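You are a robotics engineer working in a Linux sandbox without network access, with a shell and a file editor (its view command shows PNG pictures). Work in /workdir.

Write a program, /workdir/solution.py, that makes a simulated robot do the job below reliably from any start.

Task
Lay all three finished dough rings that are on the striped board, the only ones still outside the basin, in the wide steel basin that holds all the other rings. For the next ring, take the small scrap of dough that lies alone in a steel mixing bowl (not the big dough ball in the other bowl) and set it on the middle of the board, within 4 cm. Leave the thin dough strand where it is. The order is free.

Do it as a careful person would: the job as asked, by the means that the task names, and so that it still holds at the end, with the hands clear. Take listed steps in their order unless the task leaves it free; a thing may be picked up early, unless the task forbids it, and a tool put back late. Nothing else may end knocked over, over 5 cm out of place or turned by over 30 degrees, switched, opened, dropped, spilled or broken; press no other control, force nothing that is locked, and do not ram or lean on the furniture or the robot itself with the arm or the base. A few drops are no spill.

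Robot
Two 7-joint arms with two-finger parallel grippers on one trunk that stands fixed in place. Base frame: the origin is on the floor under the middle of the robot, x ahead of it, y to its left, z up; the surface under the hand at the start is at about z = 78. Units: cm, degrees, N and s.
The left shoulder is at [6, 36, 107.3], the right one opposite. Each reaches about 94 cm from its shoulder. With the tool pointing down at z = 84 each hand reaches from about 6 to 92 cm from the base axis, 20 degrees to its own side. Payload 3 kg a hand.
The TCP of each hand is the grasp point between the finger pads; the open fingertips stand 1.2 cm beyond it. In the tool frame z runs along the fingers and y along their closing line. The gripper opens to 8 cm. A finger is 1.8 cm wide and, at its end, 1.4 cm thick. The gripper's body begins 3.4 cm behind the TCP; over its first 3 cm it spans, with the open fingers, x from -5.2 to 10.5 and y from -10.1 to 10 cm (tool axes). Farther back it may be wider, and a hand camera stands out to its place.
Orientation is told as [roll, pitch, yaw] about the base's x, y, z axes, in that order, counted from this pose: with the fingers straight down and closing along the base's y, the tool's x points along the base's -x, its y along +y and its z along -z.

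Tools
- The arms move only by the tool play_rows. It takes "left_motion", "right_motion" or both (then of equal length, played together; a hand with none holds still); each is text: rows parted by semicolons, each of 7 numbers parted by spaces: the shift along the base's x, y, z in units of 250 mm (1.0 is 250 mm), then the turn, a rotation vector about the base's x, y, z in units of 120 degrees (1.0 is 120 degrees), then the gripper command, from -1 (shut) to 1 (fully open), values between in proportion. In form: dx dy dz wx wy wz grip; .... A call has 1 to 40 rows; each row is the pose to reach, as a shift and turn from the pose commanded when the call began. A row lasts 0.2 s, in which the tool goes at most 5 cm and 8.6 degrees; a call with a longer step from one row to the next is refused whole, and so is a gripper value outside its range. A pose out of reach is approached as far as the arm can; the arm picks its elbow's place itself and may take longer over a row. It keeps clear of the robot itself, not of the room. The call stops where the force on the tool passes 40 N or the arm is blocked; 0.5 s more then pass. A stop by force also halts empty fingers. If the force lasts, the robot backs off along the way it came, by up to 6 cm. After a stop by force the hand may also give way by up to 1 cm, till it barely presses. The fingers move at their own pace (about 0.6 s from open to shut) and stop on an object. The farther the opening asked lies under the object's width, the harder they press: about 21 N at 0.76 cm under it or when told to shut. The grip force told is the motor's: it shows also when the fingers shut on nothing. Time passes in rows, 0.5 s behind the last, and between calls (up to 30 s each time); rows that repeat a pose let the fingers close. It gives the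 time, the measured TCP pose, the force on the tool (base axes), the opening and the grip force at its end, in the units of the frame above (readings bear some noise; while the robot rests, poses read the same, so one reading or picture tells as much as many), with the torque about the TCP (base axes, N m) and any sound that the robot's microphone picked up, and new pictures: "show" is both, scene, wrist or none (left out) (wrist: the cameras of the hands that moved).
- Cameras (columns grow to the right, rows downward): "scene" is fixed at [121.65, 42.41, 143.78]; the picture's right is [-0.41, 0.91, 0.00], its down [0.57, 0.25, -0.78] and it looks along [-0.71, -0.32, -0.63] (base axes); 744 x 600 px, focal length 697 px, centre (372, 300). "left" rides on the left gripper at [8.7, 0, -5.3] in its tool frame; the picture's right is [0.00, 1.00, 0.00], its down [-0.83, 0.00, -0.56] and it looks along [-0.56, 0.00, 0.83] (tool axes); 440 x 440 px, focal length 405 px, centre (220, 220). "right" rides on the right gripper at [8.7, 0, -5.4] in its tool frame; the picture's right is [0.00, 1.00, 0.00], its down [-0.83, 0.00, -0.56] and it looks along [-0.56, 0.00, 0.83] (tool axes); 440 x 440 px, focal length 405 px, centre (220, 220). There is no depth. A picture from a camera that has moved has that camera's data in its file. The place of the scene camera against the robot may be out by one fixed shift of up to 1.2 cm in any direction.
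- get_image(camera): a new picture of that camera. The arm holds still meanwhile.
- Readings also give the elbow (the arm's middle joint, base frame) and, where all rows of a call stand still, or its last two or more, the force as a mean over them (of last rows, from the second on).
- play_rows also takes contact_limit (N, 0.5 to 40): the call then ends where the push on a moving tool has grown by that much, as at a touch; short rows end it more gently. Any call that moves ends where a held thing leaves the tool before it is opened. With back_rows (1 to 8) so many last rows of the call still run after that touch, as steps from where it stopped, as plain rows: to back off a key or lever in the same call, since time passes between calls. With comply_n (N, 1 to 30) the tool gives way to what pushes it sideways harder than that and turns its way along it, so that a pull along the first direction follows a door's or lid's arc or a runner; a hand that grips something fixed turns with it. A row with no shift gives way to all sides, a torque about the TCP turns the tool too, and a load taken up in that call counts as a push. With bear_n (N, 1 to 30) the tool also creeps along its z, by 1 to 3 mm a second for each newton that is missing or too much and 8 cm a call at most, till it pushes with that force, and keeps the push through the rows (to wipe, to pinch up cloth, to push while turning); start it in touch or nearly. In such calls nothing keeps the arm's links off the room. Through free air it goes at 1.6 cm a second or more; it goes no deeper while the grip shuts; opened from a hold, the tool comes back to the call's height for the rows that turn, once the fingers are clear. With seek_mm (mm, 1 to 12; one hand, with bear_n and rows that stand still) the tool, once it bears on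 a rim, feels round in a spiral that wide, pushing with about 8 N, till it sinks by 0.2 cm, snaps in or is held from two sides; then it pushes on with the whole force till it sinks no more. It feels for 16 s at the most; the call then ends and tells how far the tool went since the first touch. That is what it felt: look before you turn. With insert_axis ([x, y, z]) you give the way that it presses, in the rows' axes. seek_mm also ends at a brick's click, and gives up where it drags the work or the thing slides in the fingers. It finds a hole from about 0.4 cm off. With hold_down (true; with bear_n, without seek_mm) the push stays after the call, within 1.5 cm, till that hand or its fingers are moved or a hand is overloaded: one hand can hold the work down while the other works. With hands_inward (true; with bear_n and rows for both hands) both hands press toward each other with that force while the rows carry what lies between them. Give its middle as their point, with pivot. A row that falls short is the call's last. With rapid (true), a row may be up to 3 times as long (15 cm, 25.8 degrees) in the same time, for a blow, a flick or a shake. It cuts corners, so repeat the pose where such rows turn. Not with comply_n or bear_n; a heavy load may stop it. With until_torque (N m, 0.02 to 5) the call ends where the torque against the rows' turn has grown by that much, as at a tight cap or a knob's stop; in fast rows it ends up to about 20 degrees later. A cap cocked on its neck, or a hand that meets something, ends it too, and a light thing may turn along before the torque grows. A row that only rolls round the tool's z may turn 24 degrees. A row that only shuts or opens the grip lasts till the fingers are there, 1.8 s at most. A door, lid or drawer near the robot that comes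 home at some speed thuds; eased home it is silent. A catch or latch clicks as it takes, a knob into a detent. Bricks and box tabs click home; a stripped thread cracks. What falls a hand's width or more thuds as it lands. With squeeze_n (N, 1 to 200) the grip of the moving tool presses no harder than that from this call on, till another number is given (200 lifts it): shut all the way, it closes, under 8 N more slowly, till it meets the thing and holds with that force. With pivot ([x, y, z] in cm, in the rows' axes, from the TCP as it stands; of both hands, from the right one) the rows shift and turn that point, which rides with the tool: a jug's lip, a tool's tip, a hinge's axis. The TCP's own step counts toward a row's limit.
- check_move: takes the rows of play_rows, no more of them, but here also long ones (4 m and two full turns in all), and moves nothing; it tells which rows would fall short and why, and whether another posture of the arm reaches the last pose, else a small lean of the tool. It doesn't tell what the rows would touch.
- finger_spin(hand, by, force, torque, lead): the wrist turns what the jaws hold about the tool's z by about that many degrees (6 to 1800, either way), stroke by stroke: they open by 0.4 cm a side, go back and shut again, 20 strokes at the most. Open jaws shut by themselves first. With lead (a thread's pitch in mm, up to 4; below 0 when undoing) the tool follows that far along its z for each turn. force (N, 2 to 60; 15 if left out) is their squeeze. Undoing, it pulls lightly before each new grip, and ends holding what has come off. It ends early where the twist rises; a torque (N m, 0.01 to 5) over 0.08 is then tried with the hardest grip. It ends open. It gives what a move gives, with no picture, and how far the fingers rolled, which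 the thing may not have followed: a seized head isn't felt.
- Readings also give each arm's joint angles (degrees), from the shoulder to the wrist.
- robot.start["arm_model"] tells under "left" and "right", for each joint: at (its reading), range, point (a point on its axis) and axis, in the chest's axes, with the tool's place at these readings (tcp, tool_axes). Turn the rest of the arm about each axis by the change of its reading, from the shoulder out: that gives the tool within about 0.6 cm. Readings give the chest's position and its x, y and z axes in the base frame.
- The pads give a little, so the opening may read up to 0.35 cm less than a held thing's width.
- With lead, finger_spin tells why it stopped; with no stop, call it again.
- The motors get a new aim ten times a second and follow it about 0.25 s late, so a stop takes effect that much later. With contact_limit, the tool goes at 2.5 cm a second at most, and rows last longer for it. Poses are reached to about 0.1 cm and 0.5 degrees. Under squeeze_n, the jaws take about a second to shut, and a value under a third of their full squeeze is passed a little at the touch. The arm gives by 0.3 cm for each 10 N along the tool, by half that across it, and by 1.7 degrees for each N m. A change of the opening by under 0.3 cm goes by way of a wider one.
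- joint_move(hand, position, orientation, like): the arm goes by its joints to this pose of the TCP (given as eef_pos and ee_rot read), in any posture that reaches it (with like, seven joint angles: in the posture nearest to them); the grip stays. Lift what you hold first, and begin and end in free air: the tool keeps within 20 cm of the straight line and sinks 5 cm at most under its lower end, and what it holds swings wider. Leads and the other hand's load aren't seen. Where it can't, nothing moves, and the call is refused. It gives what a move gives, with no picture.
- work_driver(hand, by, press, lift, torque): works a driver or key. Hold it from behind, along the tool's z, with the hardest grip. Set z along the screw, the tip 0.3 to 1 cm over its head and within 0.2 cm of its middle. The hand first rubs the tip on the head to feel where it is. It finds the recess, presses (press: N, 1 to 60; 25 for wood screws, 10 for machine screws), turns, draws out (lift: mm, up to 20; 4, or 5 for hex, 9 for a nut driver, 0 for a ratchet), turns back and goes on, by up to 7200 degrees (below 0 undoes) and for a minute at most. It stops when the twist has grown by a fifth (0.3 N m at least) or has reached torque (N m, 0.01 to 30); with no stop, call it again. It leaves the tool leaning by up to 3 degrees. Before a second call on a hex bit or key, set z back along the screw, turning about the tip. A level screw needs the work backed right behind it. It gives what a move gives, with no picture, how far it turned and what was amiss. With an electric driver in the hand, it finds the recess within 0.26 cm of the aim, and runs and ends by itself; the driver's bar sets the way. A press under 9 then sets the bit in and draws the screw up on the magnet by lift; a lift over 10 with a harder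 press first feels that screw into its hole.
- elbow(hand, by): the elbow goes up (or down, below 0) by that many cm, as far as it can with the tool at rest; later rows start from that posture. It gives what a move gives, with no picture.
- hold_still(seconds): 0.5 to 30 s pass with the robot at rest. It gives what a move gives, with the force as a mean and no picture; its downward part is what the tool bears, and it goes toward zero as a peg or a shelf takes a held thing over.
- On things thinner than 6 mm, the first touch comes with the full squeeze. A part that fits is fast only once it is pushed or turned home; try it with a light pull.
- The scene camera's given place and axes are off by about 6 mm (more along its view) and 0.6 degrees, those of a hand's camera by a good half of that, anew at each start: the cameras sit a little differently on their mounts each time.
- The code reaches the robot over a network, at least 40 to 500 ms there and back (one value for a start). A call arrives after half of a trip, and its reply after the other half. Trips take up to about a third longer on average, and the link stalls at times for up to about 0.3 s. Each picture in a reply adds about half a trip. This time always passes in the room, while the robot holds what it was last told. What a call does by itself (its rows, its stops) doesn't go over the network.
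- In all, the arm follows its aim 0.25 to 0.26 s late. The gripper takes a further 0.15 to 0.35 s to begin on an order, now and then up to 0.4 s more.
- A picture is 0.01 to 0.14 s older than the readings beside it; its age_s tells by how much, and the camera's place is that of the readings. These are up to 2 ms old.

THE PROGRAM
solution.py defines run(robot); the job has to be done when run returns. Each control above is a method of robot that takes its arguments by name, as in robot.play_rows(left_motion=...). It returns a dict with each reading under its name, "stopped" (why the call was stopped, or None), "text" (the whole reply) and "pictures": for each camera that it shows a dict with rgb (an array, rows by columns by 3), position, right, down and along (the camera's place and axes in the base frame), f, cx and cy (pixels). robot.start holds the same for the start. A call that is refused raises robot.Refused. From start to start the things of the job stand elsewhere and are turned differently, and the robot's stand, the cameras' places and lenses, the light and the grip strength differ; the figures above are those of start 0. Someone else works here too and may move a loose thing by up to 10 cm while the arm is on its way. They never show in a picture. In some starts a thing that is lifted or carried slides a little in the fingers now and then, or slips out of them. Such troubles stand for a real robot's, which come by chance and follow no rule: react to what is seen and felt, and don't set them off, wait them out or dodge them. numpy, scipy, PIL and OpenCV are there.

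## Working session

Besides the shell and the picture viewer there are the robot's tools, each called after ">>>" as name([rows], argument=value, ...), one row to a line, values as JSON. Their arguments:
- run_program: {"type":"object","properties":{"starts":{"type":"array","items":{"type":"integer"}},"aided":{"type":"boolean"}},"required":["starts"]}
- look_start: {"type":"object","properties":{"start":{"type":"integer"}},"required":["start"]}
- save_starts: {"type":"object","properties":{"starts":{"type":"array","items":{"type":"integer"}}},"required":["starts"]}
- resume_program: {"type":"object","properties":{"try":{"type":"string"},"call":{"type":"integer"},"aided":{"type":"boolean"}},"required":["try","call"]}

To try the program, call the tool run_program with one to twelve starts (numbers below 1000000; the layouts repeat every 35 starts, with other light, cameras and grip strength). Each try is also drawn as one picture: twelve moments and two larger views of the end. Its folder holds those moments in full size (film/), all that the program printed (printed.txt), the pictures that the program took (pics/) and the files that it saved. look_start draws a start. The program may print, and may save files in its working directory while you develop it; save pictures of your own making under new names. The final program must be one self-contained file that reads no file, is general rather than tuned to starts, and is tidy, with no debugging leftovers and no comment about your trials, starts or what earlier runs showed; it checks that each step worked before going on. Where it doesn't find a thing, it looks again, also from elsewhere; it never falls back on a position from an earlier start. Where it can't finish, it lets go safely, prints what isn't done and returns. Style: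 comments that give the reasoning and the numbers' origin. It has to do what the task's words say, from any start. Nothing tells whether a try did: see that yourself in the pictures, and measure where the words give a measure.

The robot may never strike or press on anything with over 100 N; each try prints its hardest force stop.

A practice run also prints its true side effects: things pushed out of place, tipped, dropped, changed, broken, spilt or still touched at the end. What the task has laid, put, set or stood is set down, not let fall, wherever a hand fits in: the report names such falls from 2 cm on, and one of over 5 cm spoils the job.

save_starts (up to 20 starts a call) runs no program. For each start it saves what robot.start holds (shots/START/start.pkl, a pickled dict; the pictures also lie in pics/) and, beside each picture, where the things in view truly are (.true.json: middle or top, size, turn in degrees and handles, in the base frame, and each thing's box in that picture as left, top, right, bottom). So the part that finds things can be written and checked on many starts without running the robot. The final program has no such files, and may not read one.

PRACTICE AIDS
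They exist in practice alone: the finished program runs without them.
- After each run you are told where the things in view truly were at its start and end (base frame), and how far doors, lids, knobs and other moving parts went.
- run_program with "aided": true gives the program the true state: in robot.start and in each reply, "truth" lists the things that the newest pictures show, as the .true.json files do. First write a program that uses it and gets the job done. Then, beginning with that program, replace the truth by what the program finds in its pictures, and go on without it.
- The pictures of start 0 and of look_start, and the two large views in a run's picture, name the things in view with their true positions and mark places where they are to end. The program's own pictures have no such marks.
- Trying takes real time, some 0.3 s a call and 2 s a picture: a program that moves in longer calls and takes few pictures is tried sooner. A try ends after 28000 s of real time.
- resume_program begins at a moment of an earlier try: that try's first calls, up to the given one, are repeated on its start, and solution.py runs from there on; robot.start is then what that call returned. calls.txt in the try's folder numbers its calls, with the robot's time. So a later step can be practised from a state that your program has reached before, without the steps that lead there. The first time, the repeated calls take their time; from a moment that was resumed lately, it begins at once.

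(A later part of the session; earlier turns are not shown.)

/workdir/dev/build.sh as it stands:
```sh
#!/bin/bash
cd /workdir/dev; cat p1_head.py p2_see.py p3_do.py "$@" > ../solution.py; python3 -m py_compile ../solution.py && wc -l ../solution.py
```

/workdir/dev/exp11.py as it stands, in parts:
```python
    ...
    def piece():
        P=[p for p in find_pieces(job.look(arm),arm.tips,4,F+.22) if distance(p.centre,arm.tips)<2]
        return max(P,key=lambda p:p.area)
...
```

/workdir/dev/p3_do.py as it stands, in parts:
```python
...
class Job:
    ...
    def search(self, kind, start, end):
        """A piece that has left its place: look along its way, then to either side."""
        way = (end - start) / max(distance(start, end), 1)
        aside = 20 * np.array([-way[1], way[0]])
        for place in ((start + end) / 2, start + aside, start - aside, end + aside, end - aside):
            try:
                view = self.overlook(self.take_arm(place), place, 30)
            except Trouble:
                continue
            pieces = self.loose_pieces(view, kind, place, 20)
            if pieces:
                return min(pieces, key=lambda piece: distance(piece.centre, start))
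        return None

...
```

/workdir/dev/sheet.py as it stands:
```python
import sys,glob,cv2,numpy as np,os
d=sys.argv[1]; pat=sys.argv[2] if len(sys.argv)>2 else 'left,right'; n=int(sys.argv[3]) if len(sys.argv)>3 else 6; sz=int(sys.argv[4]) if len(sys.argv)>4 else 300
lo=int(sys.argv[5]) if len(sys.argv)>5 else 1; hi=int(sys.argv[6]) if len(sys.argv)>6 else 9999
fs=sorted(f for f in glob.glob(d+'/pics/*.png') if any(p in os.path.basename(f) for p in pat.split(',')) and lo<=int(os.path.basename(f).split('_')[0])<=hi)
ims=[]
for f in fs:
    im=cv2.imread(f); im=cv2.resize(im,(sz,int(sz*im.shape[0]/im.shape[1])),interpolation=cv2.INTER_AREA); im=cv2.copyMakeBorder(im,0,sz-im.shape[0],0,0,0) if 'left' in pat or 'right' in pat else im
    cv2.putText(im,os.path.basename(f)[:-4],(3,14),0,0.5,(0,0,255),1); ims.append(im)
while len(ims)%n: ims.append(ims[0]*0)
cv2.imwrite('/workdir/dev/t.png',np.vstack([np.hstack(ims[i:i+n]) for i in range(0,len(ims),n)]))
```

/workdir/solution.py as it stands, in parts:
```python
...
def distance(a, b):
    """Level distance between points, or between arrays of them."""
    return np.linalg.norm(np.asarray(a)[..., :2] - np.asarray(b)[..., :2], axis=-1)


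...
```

>>> run_program(starts=[34,8,13,5], aided=true)

```text
start 34: the program ran to its end; ended at 234 s after 131 calls; force stops 0; side effects: none; picture: runs/035_start34/film.png
truly, at the start (base frame, cm): dough scrap middle [71.2, 23.1, 79.2]; striped board top [44.0, 18.0, 79.6], turned 90.0 degrees; dough ring middle [42.0, 9.0, 79.8]; basin top [68.7, -17.5, 78.4], turned 90.0 degrees; dough ring middle [49.0, 12.0, 79.8]; dough ring middle [38.0, 14.0, 79.8]; steel mixing bowl middle [71.0, 23.0, 82.1], turned 90.0 degrees; steel mixing bowl middle [56.0, 47.5, 82.1], turned 90.0 degrees; wide steel basin middle [68.7, -17.5, 82.0], turned 90.0 degrees; dough ball middle [56.5, 47.0, 80.5]; striped board middle [44.0, 17.7, 78.8], turned 90.0 degrees; dough ring middle [66.7, -26.4, 78.6]; dough ring middle [66.1, -28.8, 78.6]; dough ring middle [69.4, -26.8, 78.6]; dough ring middle [66.6, -31.3, 78.6]; dough ring middle [68.6, -29.2, 78.6]
truly, at the end (base frame, cm): dough scrap middle [71.2, 23.1, 79.2]; striped board top [44.0, 18.0, 79.6], turned 90.0 degrees; dough ring middle [72.1, -17.8, 78.6]; basin top [68.7, -17.5, 78.4], turned 90.0 degrees; dough ring middle [68.4, -17.6, 78.6]; dough ring middle [64.6, -17.5, 78.6]
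truly, parts that move: hanging ring turns from -1 (shut) to 100 (open) degrees: -0.4 at the start, -0.4 to -0.2 on the way, -0.4 at the end
Done: three rings laid in the basin, and the scrap set on the middle of the board.

start 8: the program ran to its end; ended at 250 s after 131 calls; force stops 0; side effects: none; picture: runs/035_start8/film.png
truly, at the start (base frame, cm): dough scrap middle [71.2, 33.1, 79.2]; striped board top [44.0, 28.0, 79.6], turned 90.0 degrees; dough ring middle [42.0, 19.0, 79.8]; basin top [68.7, -7.5, 78.4], turned 90.0 degrees; dough ring middle [49.0, 22.0, 79.8]; dough ring middle [38.0, 24.0, 79.8]; hanging ring middle [44.3, 11.5, 78.5], turned to -0.4 degrees (shut -1.0, open 100.0); steel mixing bowl middle [56.0, 57.5, 82.1], turned 90.0 degrees; dough ball middle [56.5, 57.0, 80.5]; dough strand middle [38.9, 37.0, 79.8]; steel mixing bowl middle [71.0, 33.0, 82.1], turned 90.0 degrees; striped board middle [44.0, 27.7, 78.8], turned 90.0 degrees; wide steel basin middle [68.7, -7.5, 82.0], turned 90.0 degrees; dough ring middle [67.7, 6.4, 78.6]; dough ring middle [66.7, -16.4, 78.6]; dough ring middle [68.8, 4.1, 78.6]
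truly, at the end (base frame, cm): dough scrap middle [71.2, 33.1, 79.2]; striped board top [44.0, 28.0, 79.6], turned 90.0 degrees; dough ring middle [65.0, -7.6, 78.6]; basin top [68.7, -7.5, 78.4], turned 90.0 degrees; dough ring middle [68.5, -7.6, 78.6]; dough ring middle [72.5, -7.3, 78.6]
truly, parts that move: hanging ring turns from -1 (shut) to 100 (open) degrees: -0.4 at the start, -0.4 to -0.2 on the way, -0.4 at the end
Done: three rings laid in the basin, and the scrap set on the middle of the board.

start 13: the program ran to its end; ended at 236 s after 132 calls; force stops 0; side effects: none; picture: runs/035_start13/film.png
truly, at the start (base frame, cm): dough scrap middle [71.2, 18.1, 79.2]; striped board top [44.0, 13.0, 79.6], turned 90.0 degrees; dough ring middle [42.0, 4.0, 79.8]; basin top [68.7, -22.5, 78.4], turned 90.0 degrees; dough ring middle [49.0, 7.0, 79.8]; dough ring middle [38.0, 9.0, 79.8]; steel mixing bowl middle [56.0, 42.5, 82.1], turned 90.0 degrees; dough ball middle [56.5, 42.0, 80.5]; steel mixing bowl middle [71.0, 18.0, 82.1], turned 90.0 degrees; wide steel basin middle [68.7, -22.5, 82.0], turned 90.0 degrees; dough strand middle [38.9, 22.0, 79.8]; dough ring middle [68.8, -10.9, 78.6]; striped board middle [44.0, 12.7, 78.8], turned 90.0 degrees; dough ring middle [67.7, -8.5, 78.6]; dough ring middle [71.7, -11.0, 78.6]; dough ring middle [70.1, -9.0, 78.6]
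truly, at the end (base frame, cm): dough scrap middle [71.2, 18.1, 79.2]; striped board top [44.0, 13.0, 79.6], turned 90.0 degrees; dough ring middle [65.2, -22.8, 78.6]; basin top [68.7, -22.5, 78.4], turned 90.0 degrees; dough ring middle [68.7, -22.7, 78.6]; dough ring middle [72.5, -22.6, 78.6]; wide steel basin middle [52.5, -59.8, 82.0], turned 90.0 degrees
truly, parts that move: hanging ring turns from -1 (shut) to 100 (open) degrees: -0.4 at the start, -0.4 to -0.2 on the way, -0.4 at the end
Done: three rings laid in the basin, and the scrap set on the middle of the board.

start 5: the program ran to its end; ended at 365 s after 175 calls; force stops 0; side effects: none; picture: runs/035_start5/film.png
truly, at the start (base frame, cm): dough scrap middle [71.2, 28.1, 79.2]; striped board top [44.0, 23.0, 79.6], turned 90.0 degrees; dough ring middle [42.0, 14.0, 79.8]; basin top [68.7, -12.5, 78.4], turned 90.0 degrees; dough ring middle [49.0, 17.0, 79.8]; dough ring middle [38.0, 19.0, 79.8]; dough strand middle [38.9, 32.0, 79.8]; striped board middle [44.0, 22.7, 78.8], turned 90.0 degrees; wide steel basin middle [68.7, -12.5, 82.0], turned 90.0 degrees; steel mixing bowl middle [56.0, 52.5, 82.1], turned 90.0 degrees; dough ring middle [66.7, -21.4, 78.6]; dough ring middle [66.1, -23.8, 78.6]; dough ball middle [56.5, 52.0, 80.5]; dough ring middle [66.6, -26.3, 78.6]; dough ring middle [69.4, -21.8, 78.6]; dough ring middle [68.6, -24.2, 78.6]
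truly, at the end (base frame, cm): dough scrap middle [71.2, 28.1, 79.2]; striped board top [44.0, 23.0, 79.6], turned 90.0 degrees; dough ring middle [65.1, -12.8, 78.6]; basin top [68.7, -12.5, 78.4], turned 90.0 degrees; dough ring middle [68.6, -12.8, 78.6]; dough ring middle [72.3, -13.0, 78.6]
truly, parts that move: hanging ring turns from -1 (shut) to 100 (open) degrees: -0.4 at the start, -0.4 to -0.2 on the way, -0.4 at the end
Done: three rings laid in the basin, and the scrap set on the middle of the board.
```

```bash
cd /workdir; grep -n "RAISED\|rings_added\|search" runs/035_*/log.txt | cut -c1-200; cd dev; ./build.sh; cp ../solution.py clean_v2.py; awk 'length>120' ../solution.py
```

```text
runs/035_start13/log.txt:211:  search [ring [43.5  12.88] [ 68.5  -22.62]] -> None
runs/035_start13/log.txt:220:  rings_added [] -> 3
runs/035_start34/log.txt:209:  search [ring [43.5  17.88] [ 68.5  -17.62]] -> None
runs/035_start34/log.txt:218:  rings_added [] -> 3
runs/035_start5/log.txt:162:  pick [right Piece([38.04 18.83] w2.25 l2.60 a3.3 h1 c0) ring] RAISED Trouble('the ring did not come up with the hand')
runs/035_start5/log.txt:233:  search [ring [43.67 22.67] [ 68.62 -12.88]] -> Piece([38.74  1.22] w1.00 l2.12 a1.5 h0 c0)
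runs/035_start5/log.txt:239:  pick [right Piece([38.74  1.22] w1.00 l2.12 a1.5 h0 c0) ring] RAISED Trouble('the ring is not where it was seen')
runs/035_start5/log.txt:283:  search [ring [43.75 22.62] [ 68.75 -12.75]] -> None
runs/035_start5/log.txt:292:  rings_added [] -> 3
runs/035_start8/log.txt:210:  search [ring [43.38 28.  ] [68.38 -7.5 ]] -> None
runs/035_start8/log.txt:219:  rings_added [] -> 3
980 ../solution.py
```

```bash
cd /workdir; sed -n 222,240p runs/035_start5/log.txt | cut -c1-200; ls runs/035_start5/pics | grep png | tail -22 | tr '\n' ' '; python3 dev/sheet.py runs/035_start5 right,left 4 440 155 215
```

```text
131 r t 238.9 rows 3 at [72.16, -12.85, 89.77] [-0.1, 0.0, -0.4] F [-0.6, 0.8, 0.4] op 3.75 0.1 
132 r t 244.4 rows 24 at [26.46, 22.58, 111.1] [-0.1, -0.2, 0.0] F [-0.1, 1.2, -0.2] op 3.75 0.1 
133 image right
  find_again [] -> Board([43.67 22.67] 90 f0.73)
134 image scene
  find_again [] -> Board([42.92 23.29] 90 f0.83)
  pieces [ ring [43.67 22.67] 24] -> []
135 r t 254.0 rows 32 at [27.84, -60.04, 118.2] [0.2, 0.0, 0.3] F [0.2, 0.3, -0.7] op 3.75 0.1 
136 l t 259.2 rows 22 at [40.25, 4.86, 109.17] [0.0, 0.0, 0.1] F [-0.4, -0.8, -0.4] op 4.0 0.1 
137 image left
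  pieces [ ring [56.15  4.9 ] 20] -> [Piece([38.74  1.22] w1.00 l2.12 a1.5 h0 c0) Piece([ 65.63 -13.03] w2.31 l2.88 a3.4 h1 c0) Piece([69.16 -0.95] w2.25 l2.72 a2.7 h1 c0) Piece([70.52  0.86] w2.20 l2
  search [ring [43.67 22.67] [ 68.62 -12.88]] -> Piece([38.74  1.22] w1.00 l2.12 a1.5 h0 c0)
  next_ring [] -> Piece([38.74  1.22] w1.00 l2.12 a1.5 h0 c0)
138 l t 265.7 rows 22 at [28.07, 60.05, 118.21] [-0.1, 0.0, 0.1] F [0.7, -0.4, 0.9] op 4.0 0.1 
139 r t 271.7 rows 26 at [38.75, 1.26, 89.81] [0.0, 0.1, -0.3] F [0.0, -0.8, 0.7] op 3.75 0.1 
140 image right
  pieces [ ring [38.74  1.22] 6] -> []
  pick [right Piece([38.74  1.22] w1.00 l2.12 a1.5 h0 c0) ring] RAISED Trouble('the ring is not where it was seen')
  withdraw [] -> None
146_right.png 153_right.png 156_right.png 160_right.png 161_scene.png 165_left.png 168_right.png 177_left.png 178_right.png 179_scene.png 182_right.png 183_scene.png 185_right.png 186_scene.png 189_left.png 192_left.png 194_left.png 198_right.png 200_right.png 202_right.png 203_scene.png 205_right.png 
```

View /workdir/dev/t.png

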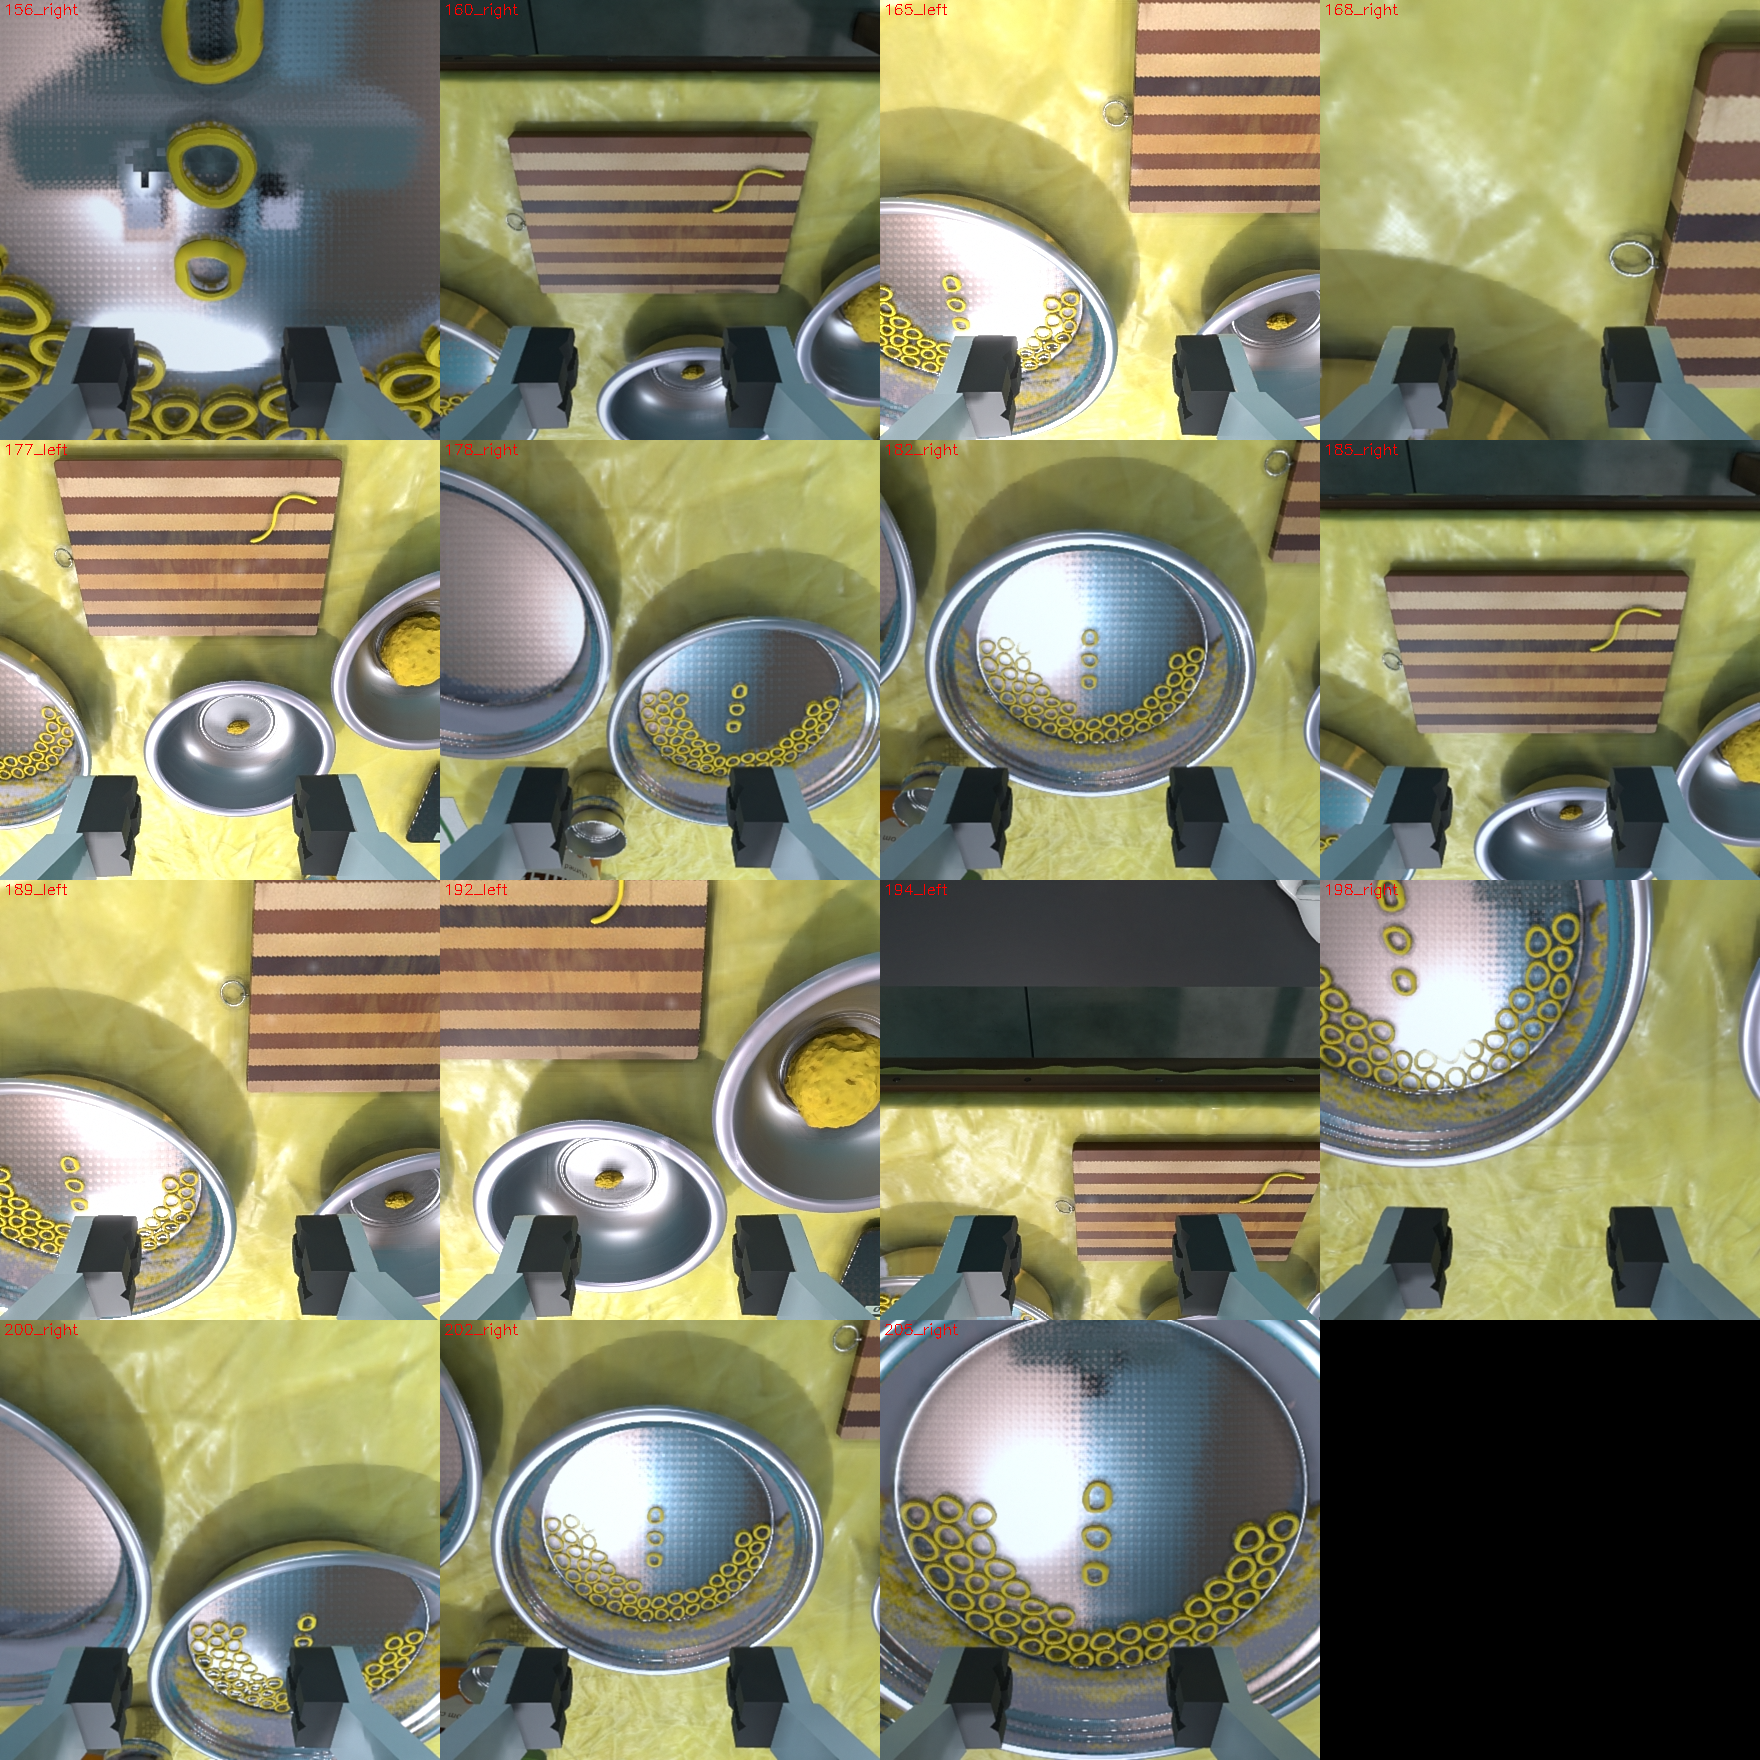

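```bash
cd /workdir/dev
python3 - <<'EOF'
s=open('p3_do.py').read()
old="                return min(pieces, key=lambda piece: distance(piece.centre, start))\n"
assert old in s
s=s.replace(old,"""                # A glint on the cloth may pass for dough, but it has no hole.
                return min(pieces, key=lambda piece: (not piece.holed, distance(piece.centre, start)))
""")
open('p3_do.py','w').write(s)
EOF
./build.sh; cp ../solution.py clean_v2.py; awk 'length>120' ../solution.py; grep -n "open(\|truth\|pickle\|log(" ../solution.py
```

```text
981 ../solution.py
73:    # Colours are judged by log(R/G), "red", and log(G/B), "yellow", which shade
85:        logs = np.log(cv2.GaussianBlur(rgb.astype(np.float32), (0, 0), 0.7) + 6)
```

>>> run_program(starts=[37,38,39,40,41,42,43,44,45,46,47,48])

```text
start 37: the program ran to its end; ended at 313 s after 154 calls; force stops 0; side effects: none; picture: runs/036_start37/film.png
truly, at the start (base frame, cm): dough scrap middle [71.2, 18.1, 79.2]; striped board top [44.0, 13.0, 79.6], turned 90.0 degrees; dough ring middle [42.0, 4.0, 79.8]; basin top [68.7, -22.5, 78.4], turned 90.0 degrees; dough ring middle [49.0, 7.0, 79.8]; dough ring middle [38.0, 9.0, 79.8]; wide steel basin middle [68.7, -22.5, 82.0], turned 90.0 degrees; dough ring middle [66.7, -31.4, 78.6]; dough ring middle [68.8, -10.9, 78.6]; steel mixing bowl middle [56.0, 42.5, 82.1], turned 90.0 degrees; dough ring middle [71.8, -30.7, 78.6]; dough ring middle [69.4, -31.8, 78.6]; dough ring middle [73.9, -29.6, 78.6]; dough ring middle [77.1, -25.9, 78.6]; dough ring middle [71.7, -11.0, 78.6]; dough ring middle [73.9, -12.4, 78.6]
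truly, at the end (base frame, cm): dough scrap middle [43.4, 12.8, 80.4]; striped board top [44.0, 13.0, 79.6], turned 90.0 degrees; dough ring middle [65.1, -22.7, 78.6]; basin top [68.7, -22.5, 78.4], turned 90.0 degrees; dough ring middle [68.6, -22.8, 78.6]; dough ring middle [72.6, -22.6, 78.6]; wide steel basin middle [52.5, -59.8, 82.0], turned 90.0 degrees
truly, parts that move: hanging ring turns from -1 (shut) to 100 (open) degrees: -0.4 at the start, -0.4 to -0.2 on the way, -0.4 at the end
Done: three rings laid in the basin, and the scrap set on the middle of the board.

start 38: the program ran to its end; ended at 304 s after 155 calls; force stops 0; side effects: none; picture: runs/036_start38/film.png
truly, at the start (base frame, cm): dough scrap middle [71.2, 23.1, 79.2]; striped board top [44.0, 18.0, 79.6], turned 90.0 degrees; dough ring middle [42.0, 9.0, 79.8]; basin top [68.7, -17.5, 78.4], turned 90.0 degrees; dough ring middle [49.0, 12.0, 79.8]; dough ring middle [38.0, 14.0, 79.8]; dough strand middle [38.9, 27.0, 79.8]; striped board middle [44.0, 17.7, 78.8], turned 90.0 degrees; wide steel basin middle [68.7, -17.5, 82.0], turned 90.0 degrees; dough ring middle [66.7, -26.4, 78.6]; steel mixing bowl middle [71.0, 23.0, 82.1], turned 90.0 degrees; dough ring middle [66.1, -28.8, 78.6]; steel mixing bowl middle [56.0, 47.5, 82.1], turned 90.0 degrees; dough ring middle [69.4, -26.9, 78.6]; dough ring middle [66.6, -31.3, 78.6]; dough ring middle [68.6, -29.2, 78.6]
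truly, at the end (base frame, cm): dough scrap middle [43.3, 18.1, 80.4]; striped board top [44.0, 18.0, 79.6], turned 90.0 degrees; dough ring middle [72.2, -17.4, 78.6]; basin top [68.7, -17.5, 78.4], turned 90.0 degrees; dough ring middle [68.5, -17.1, 78.6]; dough ring middle [64.5, -17.2, 78.6]
truly, parts that move: hanging ring turns from -1 (shut) to 100 (open) degrees: -0.4 at the start, -0.4 to -0.2 on the way, -0.4 at the end
Done: three rings laid in the basin, and the scrap set on the middle of the board.

start 39: the program ran to its end; ended at 295 s after 173 calls; force stops 0; side effects: none; picture: runs/036_start39/film.png
truly, at the start (base frame, cm): dough scrap middle [71.2, 33.1, 79.2]; striped board top [44.0, 28.0, 79.6], turned 90.0 degrees; dough ring middle [42.0, 19.0, 79.8]; basin top [68.7, -7.5, 78.4], turned 90.0 degrees; dough ring middle [49.0, 22.0, 79.8]; dough ring middle [38.0, 24.0, 79.8]; wide steel basin middle [68.7, -7.5, 82.0], turned 90.0 degrees; dough ring middle [66.7, -16.4, 78.6]; dough ring middle [66.1, -18.8, 78.6]; dough ring middle [69.4, -16.8, 78.6]; dough ring middle [68.6, -19.2, 78.6]; dough ring middle [71.8, -15.7, 78.6]; dough ring middle [66.6, -21.3, 78.6]; dough ring middle [71.0, -18.8, 78.6]; dough ring middle [69.5, -21.4, 78.6]; dough ring middle [73.9, -14.6, 78.6]
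truly, at the end (base frame, cm): dough scrap middle [43.3, 28.4, 80.4]; striped board top [44.0, 28.0, 79.6], turned 90.0 degrees; dough ring middle [64.8, -7.8, 78.6]; basin top [68.7, -7.5, 78.4], turned 90.0 degrees; dough ring middle [68.5, -7.7, 78.6]; dough ring middle [72.3, -7.6, 78.6]
truly, parts that move: hanging ring turns from -1 (shut) to 100 (open) degrees: -0.4 at the start, -0.4 to -0.2 on the way, -0.4 at the end
Done: three rings laid in the basin, and the scrap set on the middle of the board.

start 40: the program ran to its end; ended at 256 s after 151 calls; force stops 0; side effects: none; picture: runs/036_start40/film.png
truly, at the start (base frame, cm): dough scrap middle [71.2, 28.1, 79.2]; striped board top [44.0, 23.0, 79.6], turned 90.0 degrees; dough ring middle [42.0, 14.0, 79.8]; basin top [68.7, -12.5, 78.4], turned 90.0 degrees; dough ring middle [49.0, 17.0, 79.8]; dough ring middle [38.0, 19.0, 79.8]; steel mixing bowl middle [56.0, 52.5, 82.1], turned 90.0 degrees; dough ball middle [56.5, 52.0, 80.5]; dough strand middle [38.9, 32.0, 79.8]; steel mixing bowl middle [71.0, 28.0, 82.1], turned 90.0 degrees; hanging ring middle [44.3, 6.5, 78.5], turned to -0.4 degrees (shut -1.0, open 100.0); striped board middle [44.0, 22.7, 78.8], turned 90.0 degrees; wide steel basin middle [68.7, -12.5, 82.0], turned 90.0 degrees; steel tumbler middle [65.0, 74.0, 82.8], turned 90.0 degrees; dough ring middle [67.7, 1.4, 78.6]; dough ring middle [68.8, -0.9, 78.6]
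truly, at the end (base frame, cm): dough scrap middle [43.5, 22.6, 80.4]; striped board top [44.0, 23.0, 79.6], turned 90.0 degrees; dough ring middle [65.3, -12.4, 78.6]; basin top [68.7, -12.5, 78.4], turned 90.0 degrees; dough ring middle [68.8, -12.3, 78.6]; dough ring middle [72.6, -12.3, 78.6]
truly, parts that move: hanging ring turns from -1 (shut) to 100 (open) degrees: -0.4 at the start, -0.4 to -0.2 on the way, -0.4 at the end
Done: three rings laid in the basin, and the scrap set on the middle of the board.

start 41: the program ran to its end; ended at 361 s after 201 calls; force stops 0; side effects: none; picture: runs/036_start41/film.png
truly, at the start (base frame, cm): dough scrap middle [71.2, 18.1, 79.2]; striped board top [44.0, 13.0, 79.6], turned 90.0 degrees; dough ring middle [42.0, 4.0, 79.8]; basin top [68.7, -22.5, 78.4], turned 90.0 degrees; dough ring middle [49.0, 7.0, 79.8]; dough ring middle [38.0, 9.0, 79.8]; dough strand middle [38.9, 22.0, 79.8]; striped board middle [44.0, 12.7, 78.8], turned 90.0 degrees; steel mixing bowl middle [56.0, 42.5, 82.1], turned 90.0 degrees; hanging ring middle [44.3, -3.5, 78.5], turned to -0.4 degrees (shut -1.0, open 100.0); dough ball middle [56.5, 42.0, 80.5]; wide steel basin middle [68.7, -22.5, 82.0], turned 90.0 degrees; dough ring middle [67.7, -8.5, 78.6]; dough ring middle [68.8, -10.9, 78.6]; steel mixing bowl middle [71.0, 18.0, 82.1], turned 90.0 degrees; dough ring middle [70.1, -9.0, 78.6]
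truly, at the end (base frame, cm): dough scrap middle [44.5, 13.5, 80.4]; striped board top [44.0, 13.0, 79.6], turned 90.0 degrees; dough ring middle [64.7, -22.4, 78.6]; basin top [68.7, -22.5, 78.4], turned 90.0 degrees; dough ring middle [68.6, -22.5, 78.6]; dough ring middle [72.6, -22.5, 78.6]; wide steel basin middle [52.5, -59.8, 82.0], turned 90.0 degrees
truly, parts that move: hanging ring turns from -1 (shut) to 100 (open) degrees: -0.4 at the start, -0.4 to -0.2 on the way, -0.4 at the end
Done: three rings laid in the basin, and the scrap set on the middle of the board.

start 42: the program ran to its end; ended at 290 s after 153 calls; force stops 0; side effects: none; picture: runs/036_start42/film.png
truly, at the start (base frame, cm): dough scrap middle [71.2, 23.1, 79.2]; striped board top [44.0, 18.0, 79.6], turned 90.0 degrees; dough ring middle [42.0, 9.0, 79.8]; basin top [68.7, -17.5, 78.4], turned 90.0 degrees; dough ring middle [49.0, 12.0, 79.8]; dough ring middle [38.0, 14.0, 79.8]; steel mixing bowl middle [56.0, 47.5, 82.1], turned 90.0 degrees; dough ball middle [56.5, 47.0, 80.5]; dough strand middle [38.9, 27.0, 79.8]; wide steel basin middle [68.7, -17.5, 82.0], turned 90.0 degrees; steel mixing bowl middle [71.0, 23.0, 82.1], turned 90.0 degrees; striped board middle [44.0, 17.7, 78.8], turned 90.0 degrees; dough ring middle [68.8, -5.9, 78.6]; dough ring middle [67.7, -3.6, 78.6]; dough ring middle [70.1, -4.0, 78.6]; dough ring middle [66.7, -26.4, 78.6]
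truly, at the end (base frame, cm): dough scrap middle [43.8, 17.8, 80.4]; striped board top [44.0, 18.0, 79.6], turned 90.0 degrees; dough ring middle [65.1, -17.3, 78.6]; basin top [68.7, -17.5, 78.4], turned 90.0 degrees; dough ring middle [69.0, -17.4, 78.6]; dough ring middle [72.8, -17.6, 78.6]
truly, parts that move: hanging ring turns from -1 (shut) to 100 (open) degrees: -0.4 at the start, -0.4 to -0.2 on the way, -0.4 at the end
Done: three rings laid in the basin, and the scrap set on the middle of the board.

start 43: the program ran to its end; ended at 323 s after 156 calls; force stops 0; side effects: none; picture: runs/036_start43/film.png
truly, at the start (base frame, cm): dough scrap middle [71.2, 33.1, 79.2]; striped board top [44.0, 28.0, 79.6], turned 90.0 degrees; dough ring middle [42.0, 19.0, 79.8]; basin top [68.7, -7.5, 78.4], turned 90.0 degrees; dough ring middle [49.0, 22.0, 79.8]; dough ring middle [38.0, 24.0, 79.8]; wide steel basin middle [68.7, -7.5, 82.0], turned 90.0 degrees; dough ring middle [68.8, 4.1, 78.6]; dough ring middle [71.7, 4.0, 78.6]; dough ring middle [73.9, 2.6, 78.6]; dough ring middle [75.9, 1.1, 78.6]; dough ring middle [70.1, 6.0, 78.6]; dough ring middle [67.7, 6.4, 78.6]; dough ring middle [78.1, -0.1, 78.6]; dough ring middle [72.6, 6.1, 78.6]; dough ring middle [79.0, -2.4, 78.6]
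truly, at the end (base frame, cm): dough scrap middle [43.6, 27.7, 80.4]; striped board top [44.0, 28.0, 79.6], turned 90.0 degrees; dough ring middle [65.3, -7.7, 78.6]; basin top [68.7, -7.5, 78.4], turned 90.0 degrees; dough ring middle [69.0, -7.8, 78.6]; dough ring middle [73.0, -7.8, 78.6]
truly, parts that move: hanging ring turns from -1 (shut) to 100 (open) degrees: -0.4 at the start, -0.4 to -0.2 on the way, -0.4 at the end
Done: three rings laid in the basin, and the scrap set on the middle of the board.

start 44: the program ran to its end; ended at 330 s after 174 calls; force stops 0; side effects: none; picture: runs/036_start44/film.png
truly, at the start (base frame, cm): dough scrap middle [71.2, 28.1, 79.2]; striped board top [44.0, 23.0, 79.6], turned 90.0 degrees; dough ring middle [42.0, 14.0, 79.8]; basin top [68.7, -12.5, 78.4], turned 90.0 degrees; dough ring middle [49.0, 17.0, 79.8]; dough ring middle [38.0, 19.0, 79.8]; wide steel basin middle [68.7, -12.5, 82.0], turned 90.0 degrees; dough ring middle [66.7, -21.4, 78.6]; dough ring middle [66.1, -23.8, 78.6]; dough ring middle [66.6, -26.3, 78.6]; dough ring middle [69.4, -21.8, 78.6]; dough ring middle [68.6, -24.2, 78.6]; dough ring middle [71.8, -20.7, 78.6]; dough ring middle [71.0, -23.8, 78.6]; dough ring middle [69.5, -26.4, 78.6]; dough ring middle [73.2, -22.8, 78.6]
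truly, at the end (base frame, cm): dough scrap middle [43.6, 23.0, 80.4]; striped board top [44.0, 23.0, 79.6], turned 90.0 degrees; dough ring middle [64.9, -12.7, 78.6]; basin top [68.7, -12.5, 78.4], turned 90.0 degrees; dough ring middle [68.7, -12.8, 78.6]; dough ring middle [72.8, -12.7, 78.6]
truly, parts that move: hanging ring turns from -1 (shut) to 100 (open) degrees: -0.4 at the start, -0.4 to -0.2 on the way, -0.4 at the end
Done: three rings laid in the basin, and the scrap set on the middle of the board.

start 45: the program ran to its end; ended at 281 s after 153 calls; force stops 0; side effects: none; picture: runs/036_start45/film.png
truly, at the start (base frame, cm): dough scrap middle [71.2, 18.1, 79.2]; striped board top [44.0, 13.0, 79.6], turned 90.0 degrees; dough ring middle [42.0, 4.0, 79.8]; basin top [68.7, -22.5, 78.4], turned 90.0 degrees; dough ring middle [49.0, 7.0, 79.8]; dough ring middle [38.0, 9.0, 79.8]; steel mixing bowl middle [56.0, 42.5, 82.1], turned 90.0 degrees; dough strand middle [38.9, 22.0, 79.8]; wide steel basin middle [68.7, -22.5, 82.0], turned 90.0 degrees; dough ball middle [56.5, 42.0, 80.5]; hanging ring middle [44.3, -3.5, 78.5], turned to -0.4 degrees (shut -1.0, open 100.0); striped board middle [44.0, 12.7, 78.8], turned 90.0 degrees; steel mixing bowl middle [71.0, 18.0, 82.1], turned 90.0 degrees; dough ring middle [67.7, -8.6, 78.6]; dough ring middle [68.8, -10.9, 78.6]; dough ring middle [70.1, -9.0, 78.6]
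truly, at the end (base frame, cm): dough scrap middle [43.7, 12.7, 80.4]; striped board top [44.0, 13.0, 79.6], turned 90.0 degrees; dough ring middle [64.8, -22.6, 78.6]; basin top [68.7, -22.5, 78.4], turned 90.0 degrees; dough ring middle [68.9, -22.5, 78.6]; dough ring middle [72.8, -22.5, 78.6]; wide steel basin middle [52.5, -59.8, 82.0], turned 90.0 degrees
truly, parts that move: hanging ring turns from -1 (shut) to 100 (open) degrees: -0.4 at the start, -0.4 to -0.2 on the way, -0.4 at the end
Done: three rings laid in the basin, and the scrap set on the middle of the board.

start 46: the program ran to its end; ended at 326 s after 171 calls; force stops 0; side effects: none; picture: runs/036_start46/film.png
truly, at the start (base frame, cm): dough scrap middle [71.2, 23.1, 79.2]; striped board top [44.0, 18.0, 79.6], turned 90.0 degrees; dough ring middle [42.0, 9.0, 79.8]; basin top [68.7, -17.5, 78.4], turned 90.0 degrees; dough ring middle [49.0, 12.0, 79.8]; dough ring middle [38.0, 14.0, 79.8]; wide steel basin middle [68.7, -17.5, 82.0], turned 90.0 degrees; dough ring middle [68.8, -5.9, 78.6]; dough ring middle [67.7, -3.5, 78.6]; dough ring middle [70.1, -4.0, 78.6]; dough ring middle [71.7, -6.0, 78.6]; dough ring middle [66.7, -26.4, 78.6]; dough ring middle [73.9, -7.4, 78.6]; dough ring middle [72.6, -3.9, 78.6]; striped board middle [44.0, 17.7, 78.8], turned 90.0 degrees; hanging ring middle [44.3, 1.5, 78.5], turned to -0.4 degrees (shut -1.0, open 100.0)
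truly, at the end (base frame, cm): dough scrap middle [43.8, 18.0, 80.4]; striped board top [44.0, 18.0, 79.6], turned 90.0 degrees; dough ring middle [65.3, -17.9, 78.6]; basin top [68.7, -17.5, 78.4], turned 90.0 degrees; dough ring middle [69.0, -17.8, 78.6]; dough ring middle [72.9, -17.8, 78.6]
truly, parts that move: hanging ring turns from -1 (shut) to 100 (open) degrees: -0.4 at the start, -0.4 to -0.2 on the way, -0.4 at the end
Done: three rings laid in the basin, and the scrap set on the middle of the board.

start 47: the program ran to its end; ended at 358 s after 175 calls; force stops 0; side effects: none; picture: runs/036_start47/film.png
truly, at the start (base frame, cm): dough scrap middle [71.2, 28.1, 79.2]; striped board top [44.0, 23.0, 79.6], turned 90.0 degrees; dough ring middle [42.0, 14.0, 79.8]; basin top [68.7, -12.5, 78.4], turned 90.0 degrees; dough ring middle [49.0, 17.0, 79.8]; dough ring middle [38.0, 19.0, 79.8]; wide steel basin middle [68.7, -12.5, 82.0], turned 90.0 degrees; dough ring middle [66.7, -21.4, 78.6]; dough ring middle [66.1, -23.8, 78.6]; dough ring middle [69.4, -21.8, 78.6]; dough ring middle [66.6, -26.3, 78.6]; dough ring middle [68.6, -24.2, 78.6]; dough ring middle [71.8, -20.7, 78.6]; steel mixing bowl middle [56.0, 52.5, 82.1], turned 90.0 degrees; dough ring middle [71.0, -23.8, 78.6]; dough ring middle [69.5, -26.4, 78.6]
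truly, at the end (base frame, cm): dough scrap middle [43.8, 23.1, 80.4]; striped board top [44.0, 23.0, 79.6], turned 90.0 degrees; dough ring middle [71.9, -12.5, 78.6]; basin top [68.7, -12.5, 78.4], turned 90.0 degrees; dough ring middle [68.5, -12.3, 78.6]; dough ring middle [64.7, -12.4, 78.6]
truly, parts that move: hanging ring turns from -1 (shut) to 100 (open) degrees: -0.4 at the start, -0.4 to -0.2 on the way, -0.4 at the end
Done: three rings laid in the basin, and the scrap set on the middle of the board.

start 48: the program ran to its end; ended at 300 s after 150 calls; force stops 0; side effects: none; picture: runs/036_start48/film.png
truly, at the start (base frame, cm): dough scrap middle [71.2, 18.1, 79.2]; striped board top [44.0, 13.0, 79.6], turned 90.0 degrees; dough ring middle [42.0, 4.0, 79.8]; basin top [68.7, -22.5, 78.4], turned 90.0 degrees; dough ring middle [49.0, 7.0, 79.8]; dough ring middle [38.0, 9.0, 79.8]; steel mixing bowl middle [71.0, 18.0, 82.1], turned 90.0 degrees; wide steel basin middle [68.7, -22.5, 82.0], turned 90.0 degrees; hanging ring middle [44.3, -3.5, 78.5], turned to -0.4 degrees (shut -1.0, open 100.0); dough ring middle [67.7, -8.5, 78.6]; dough ring middle [68.8, -10.9, 78.6]; steel mixing bowl middle [56.0, 42.5, 82.1], turned 90.0 degrees; striped board middle [44.0, 12.7, 78.8], turned 90.0 degrees; dough ball middle [56.5, 42.0, 80.5]; dough ring middle [70.1, -9.0, 78.6]; dough ring middle [71.7, -11.0, 78.6]
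truly, at the end (base frame, cm): dough scrap middle [43.3, 12.5, 80.4]; striped board top [44.0, 13.0, 79.6], turned 90.0 degrees; dough ring middle [72.3, -22.7, 78.6]; basin top [68.7, -22.5, 78.4], turned 90.0 degrees; dough ring middle [68.7, -22.6, 78.6]; dough ring middle [65.0, -22.6, 78.6]; wide steel basin middle [52.5, -59.8, 82.0], turned 90.0 degrees
truly, parts that move: hanging ring turns from -1 (shut) to 100 (open) degrees: -0.4 at the start, -0.4 to -0.2 on the way, -0.4 at the end
Done: three rings laid in the basin, and the scrap set on the middle of the board.
```

```bash
cd /workdir; python3 dev/sheet.py runs/036_start41 right,left 8 235 20 400; cp dev/t.png dev/a41.png; for s in 39 44 46 47; do python3 dev/sheet.py runs/036_start$s right,left 8 235 20 400; cp dev/t.png dev/a$s.png; done; ls runs/036_start41; ls runs/036_start41/film
```

```text
calls.txt
film
film.png
pics
printed.txt
solution.py
00_0s.png
01_17s.png
02_38s.png
03_67s.png
04_89s.png
05_118s.png
06_142s.png
07_178s.png
08_221s.png
09_271s.png
10_321s.png
11_361s.png
```

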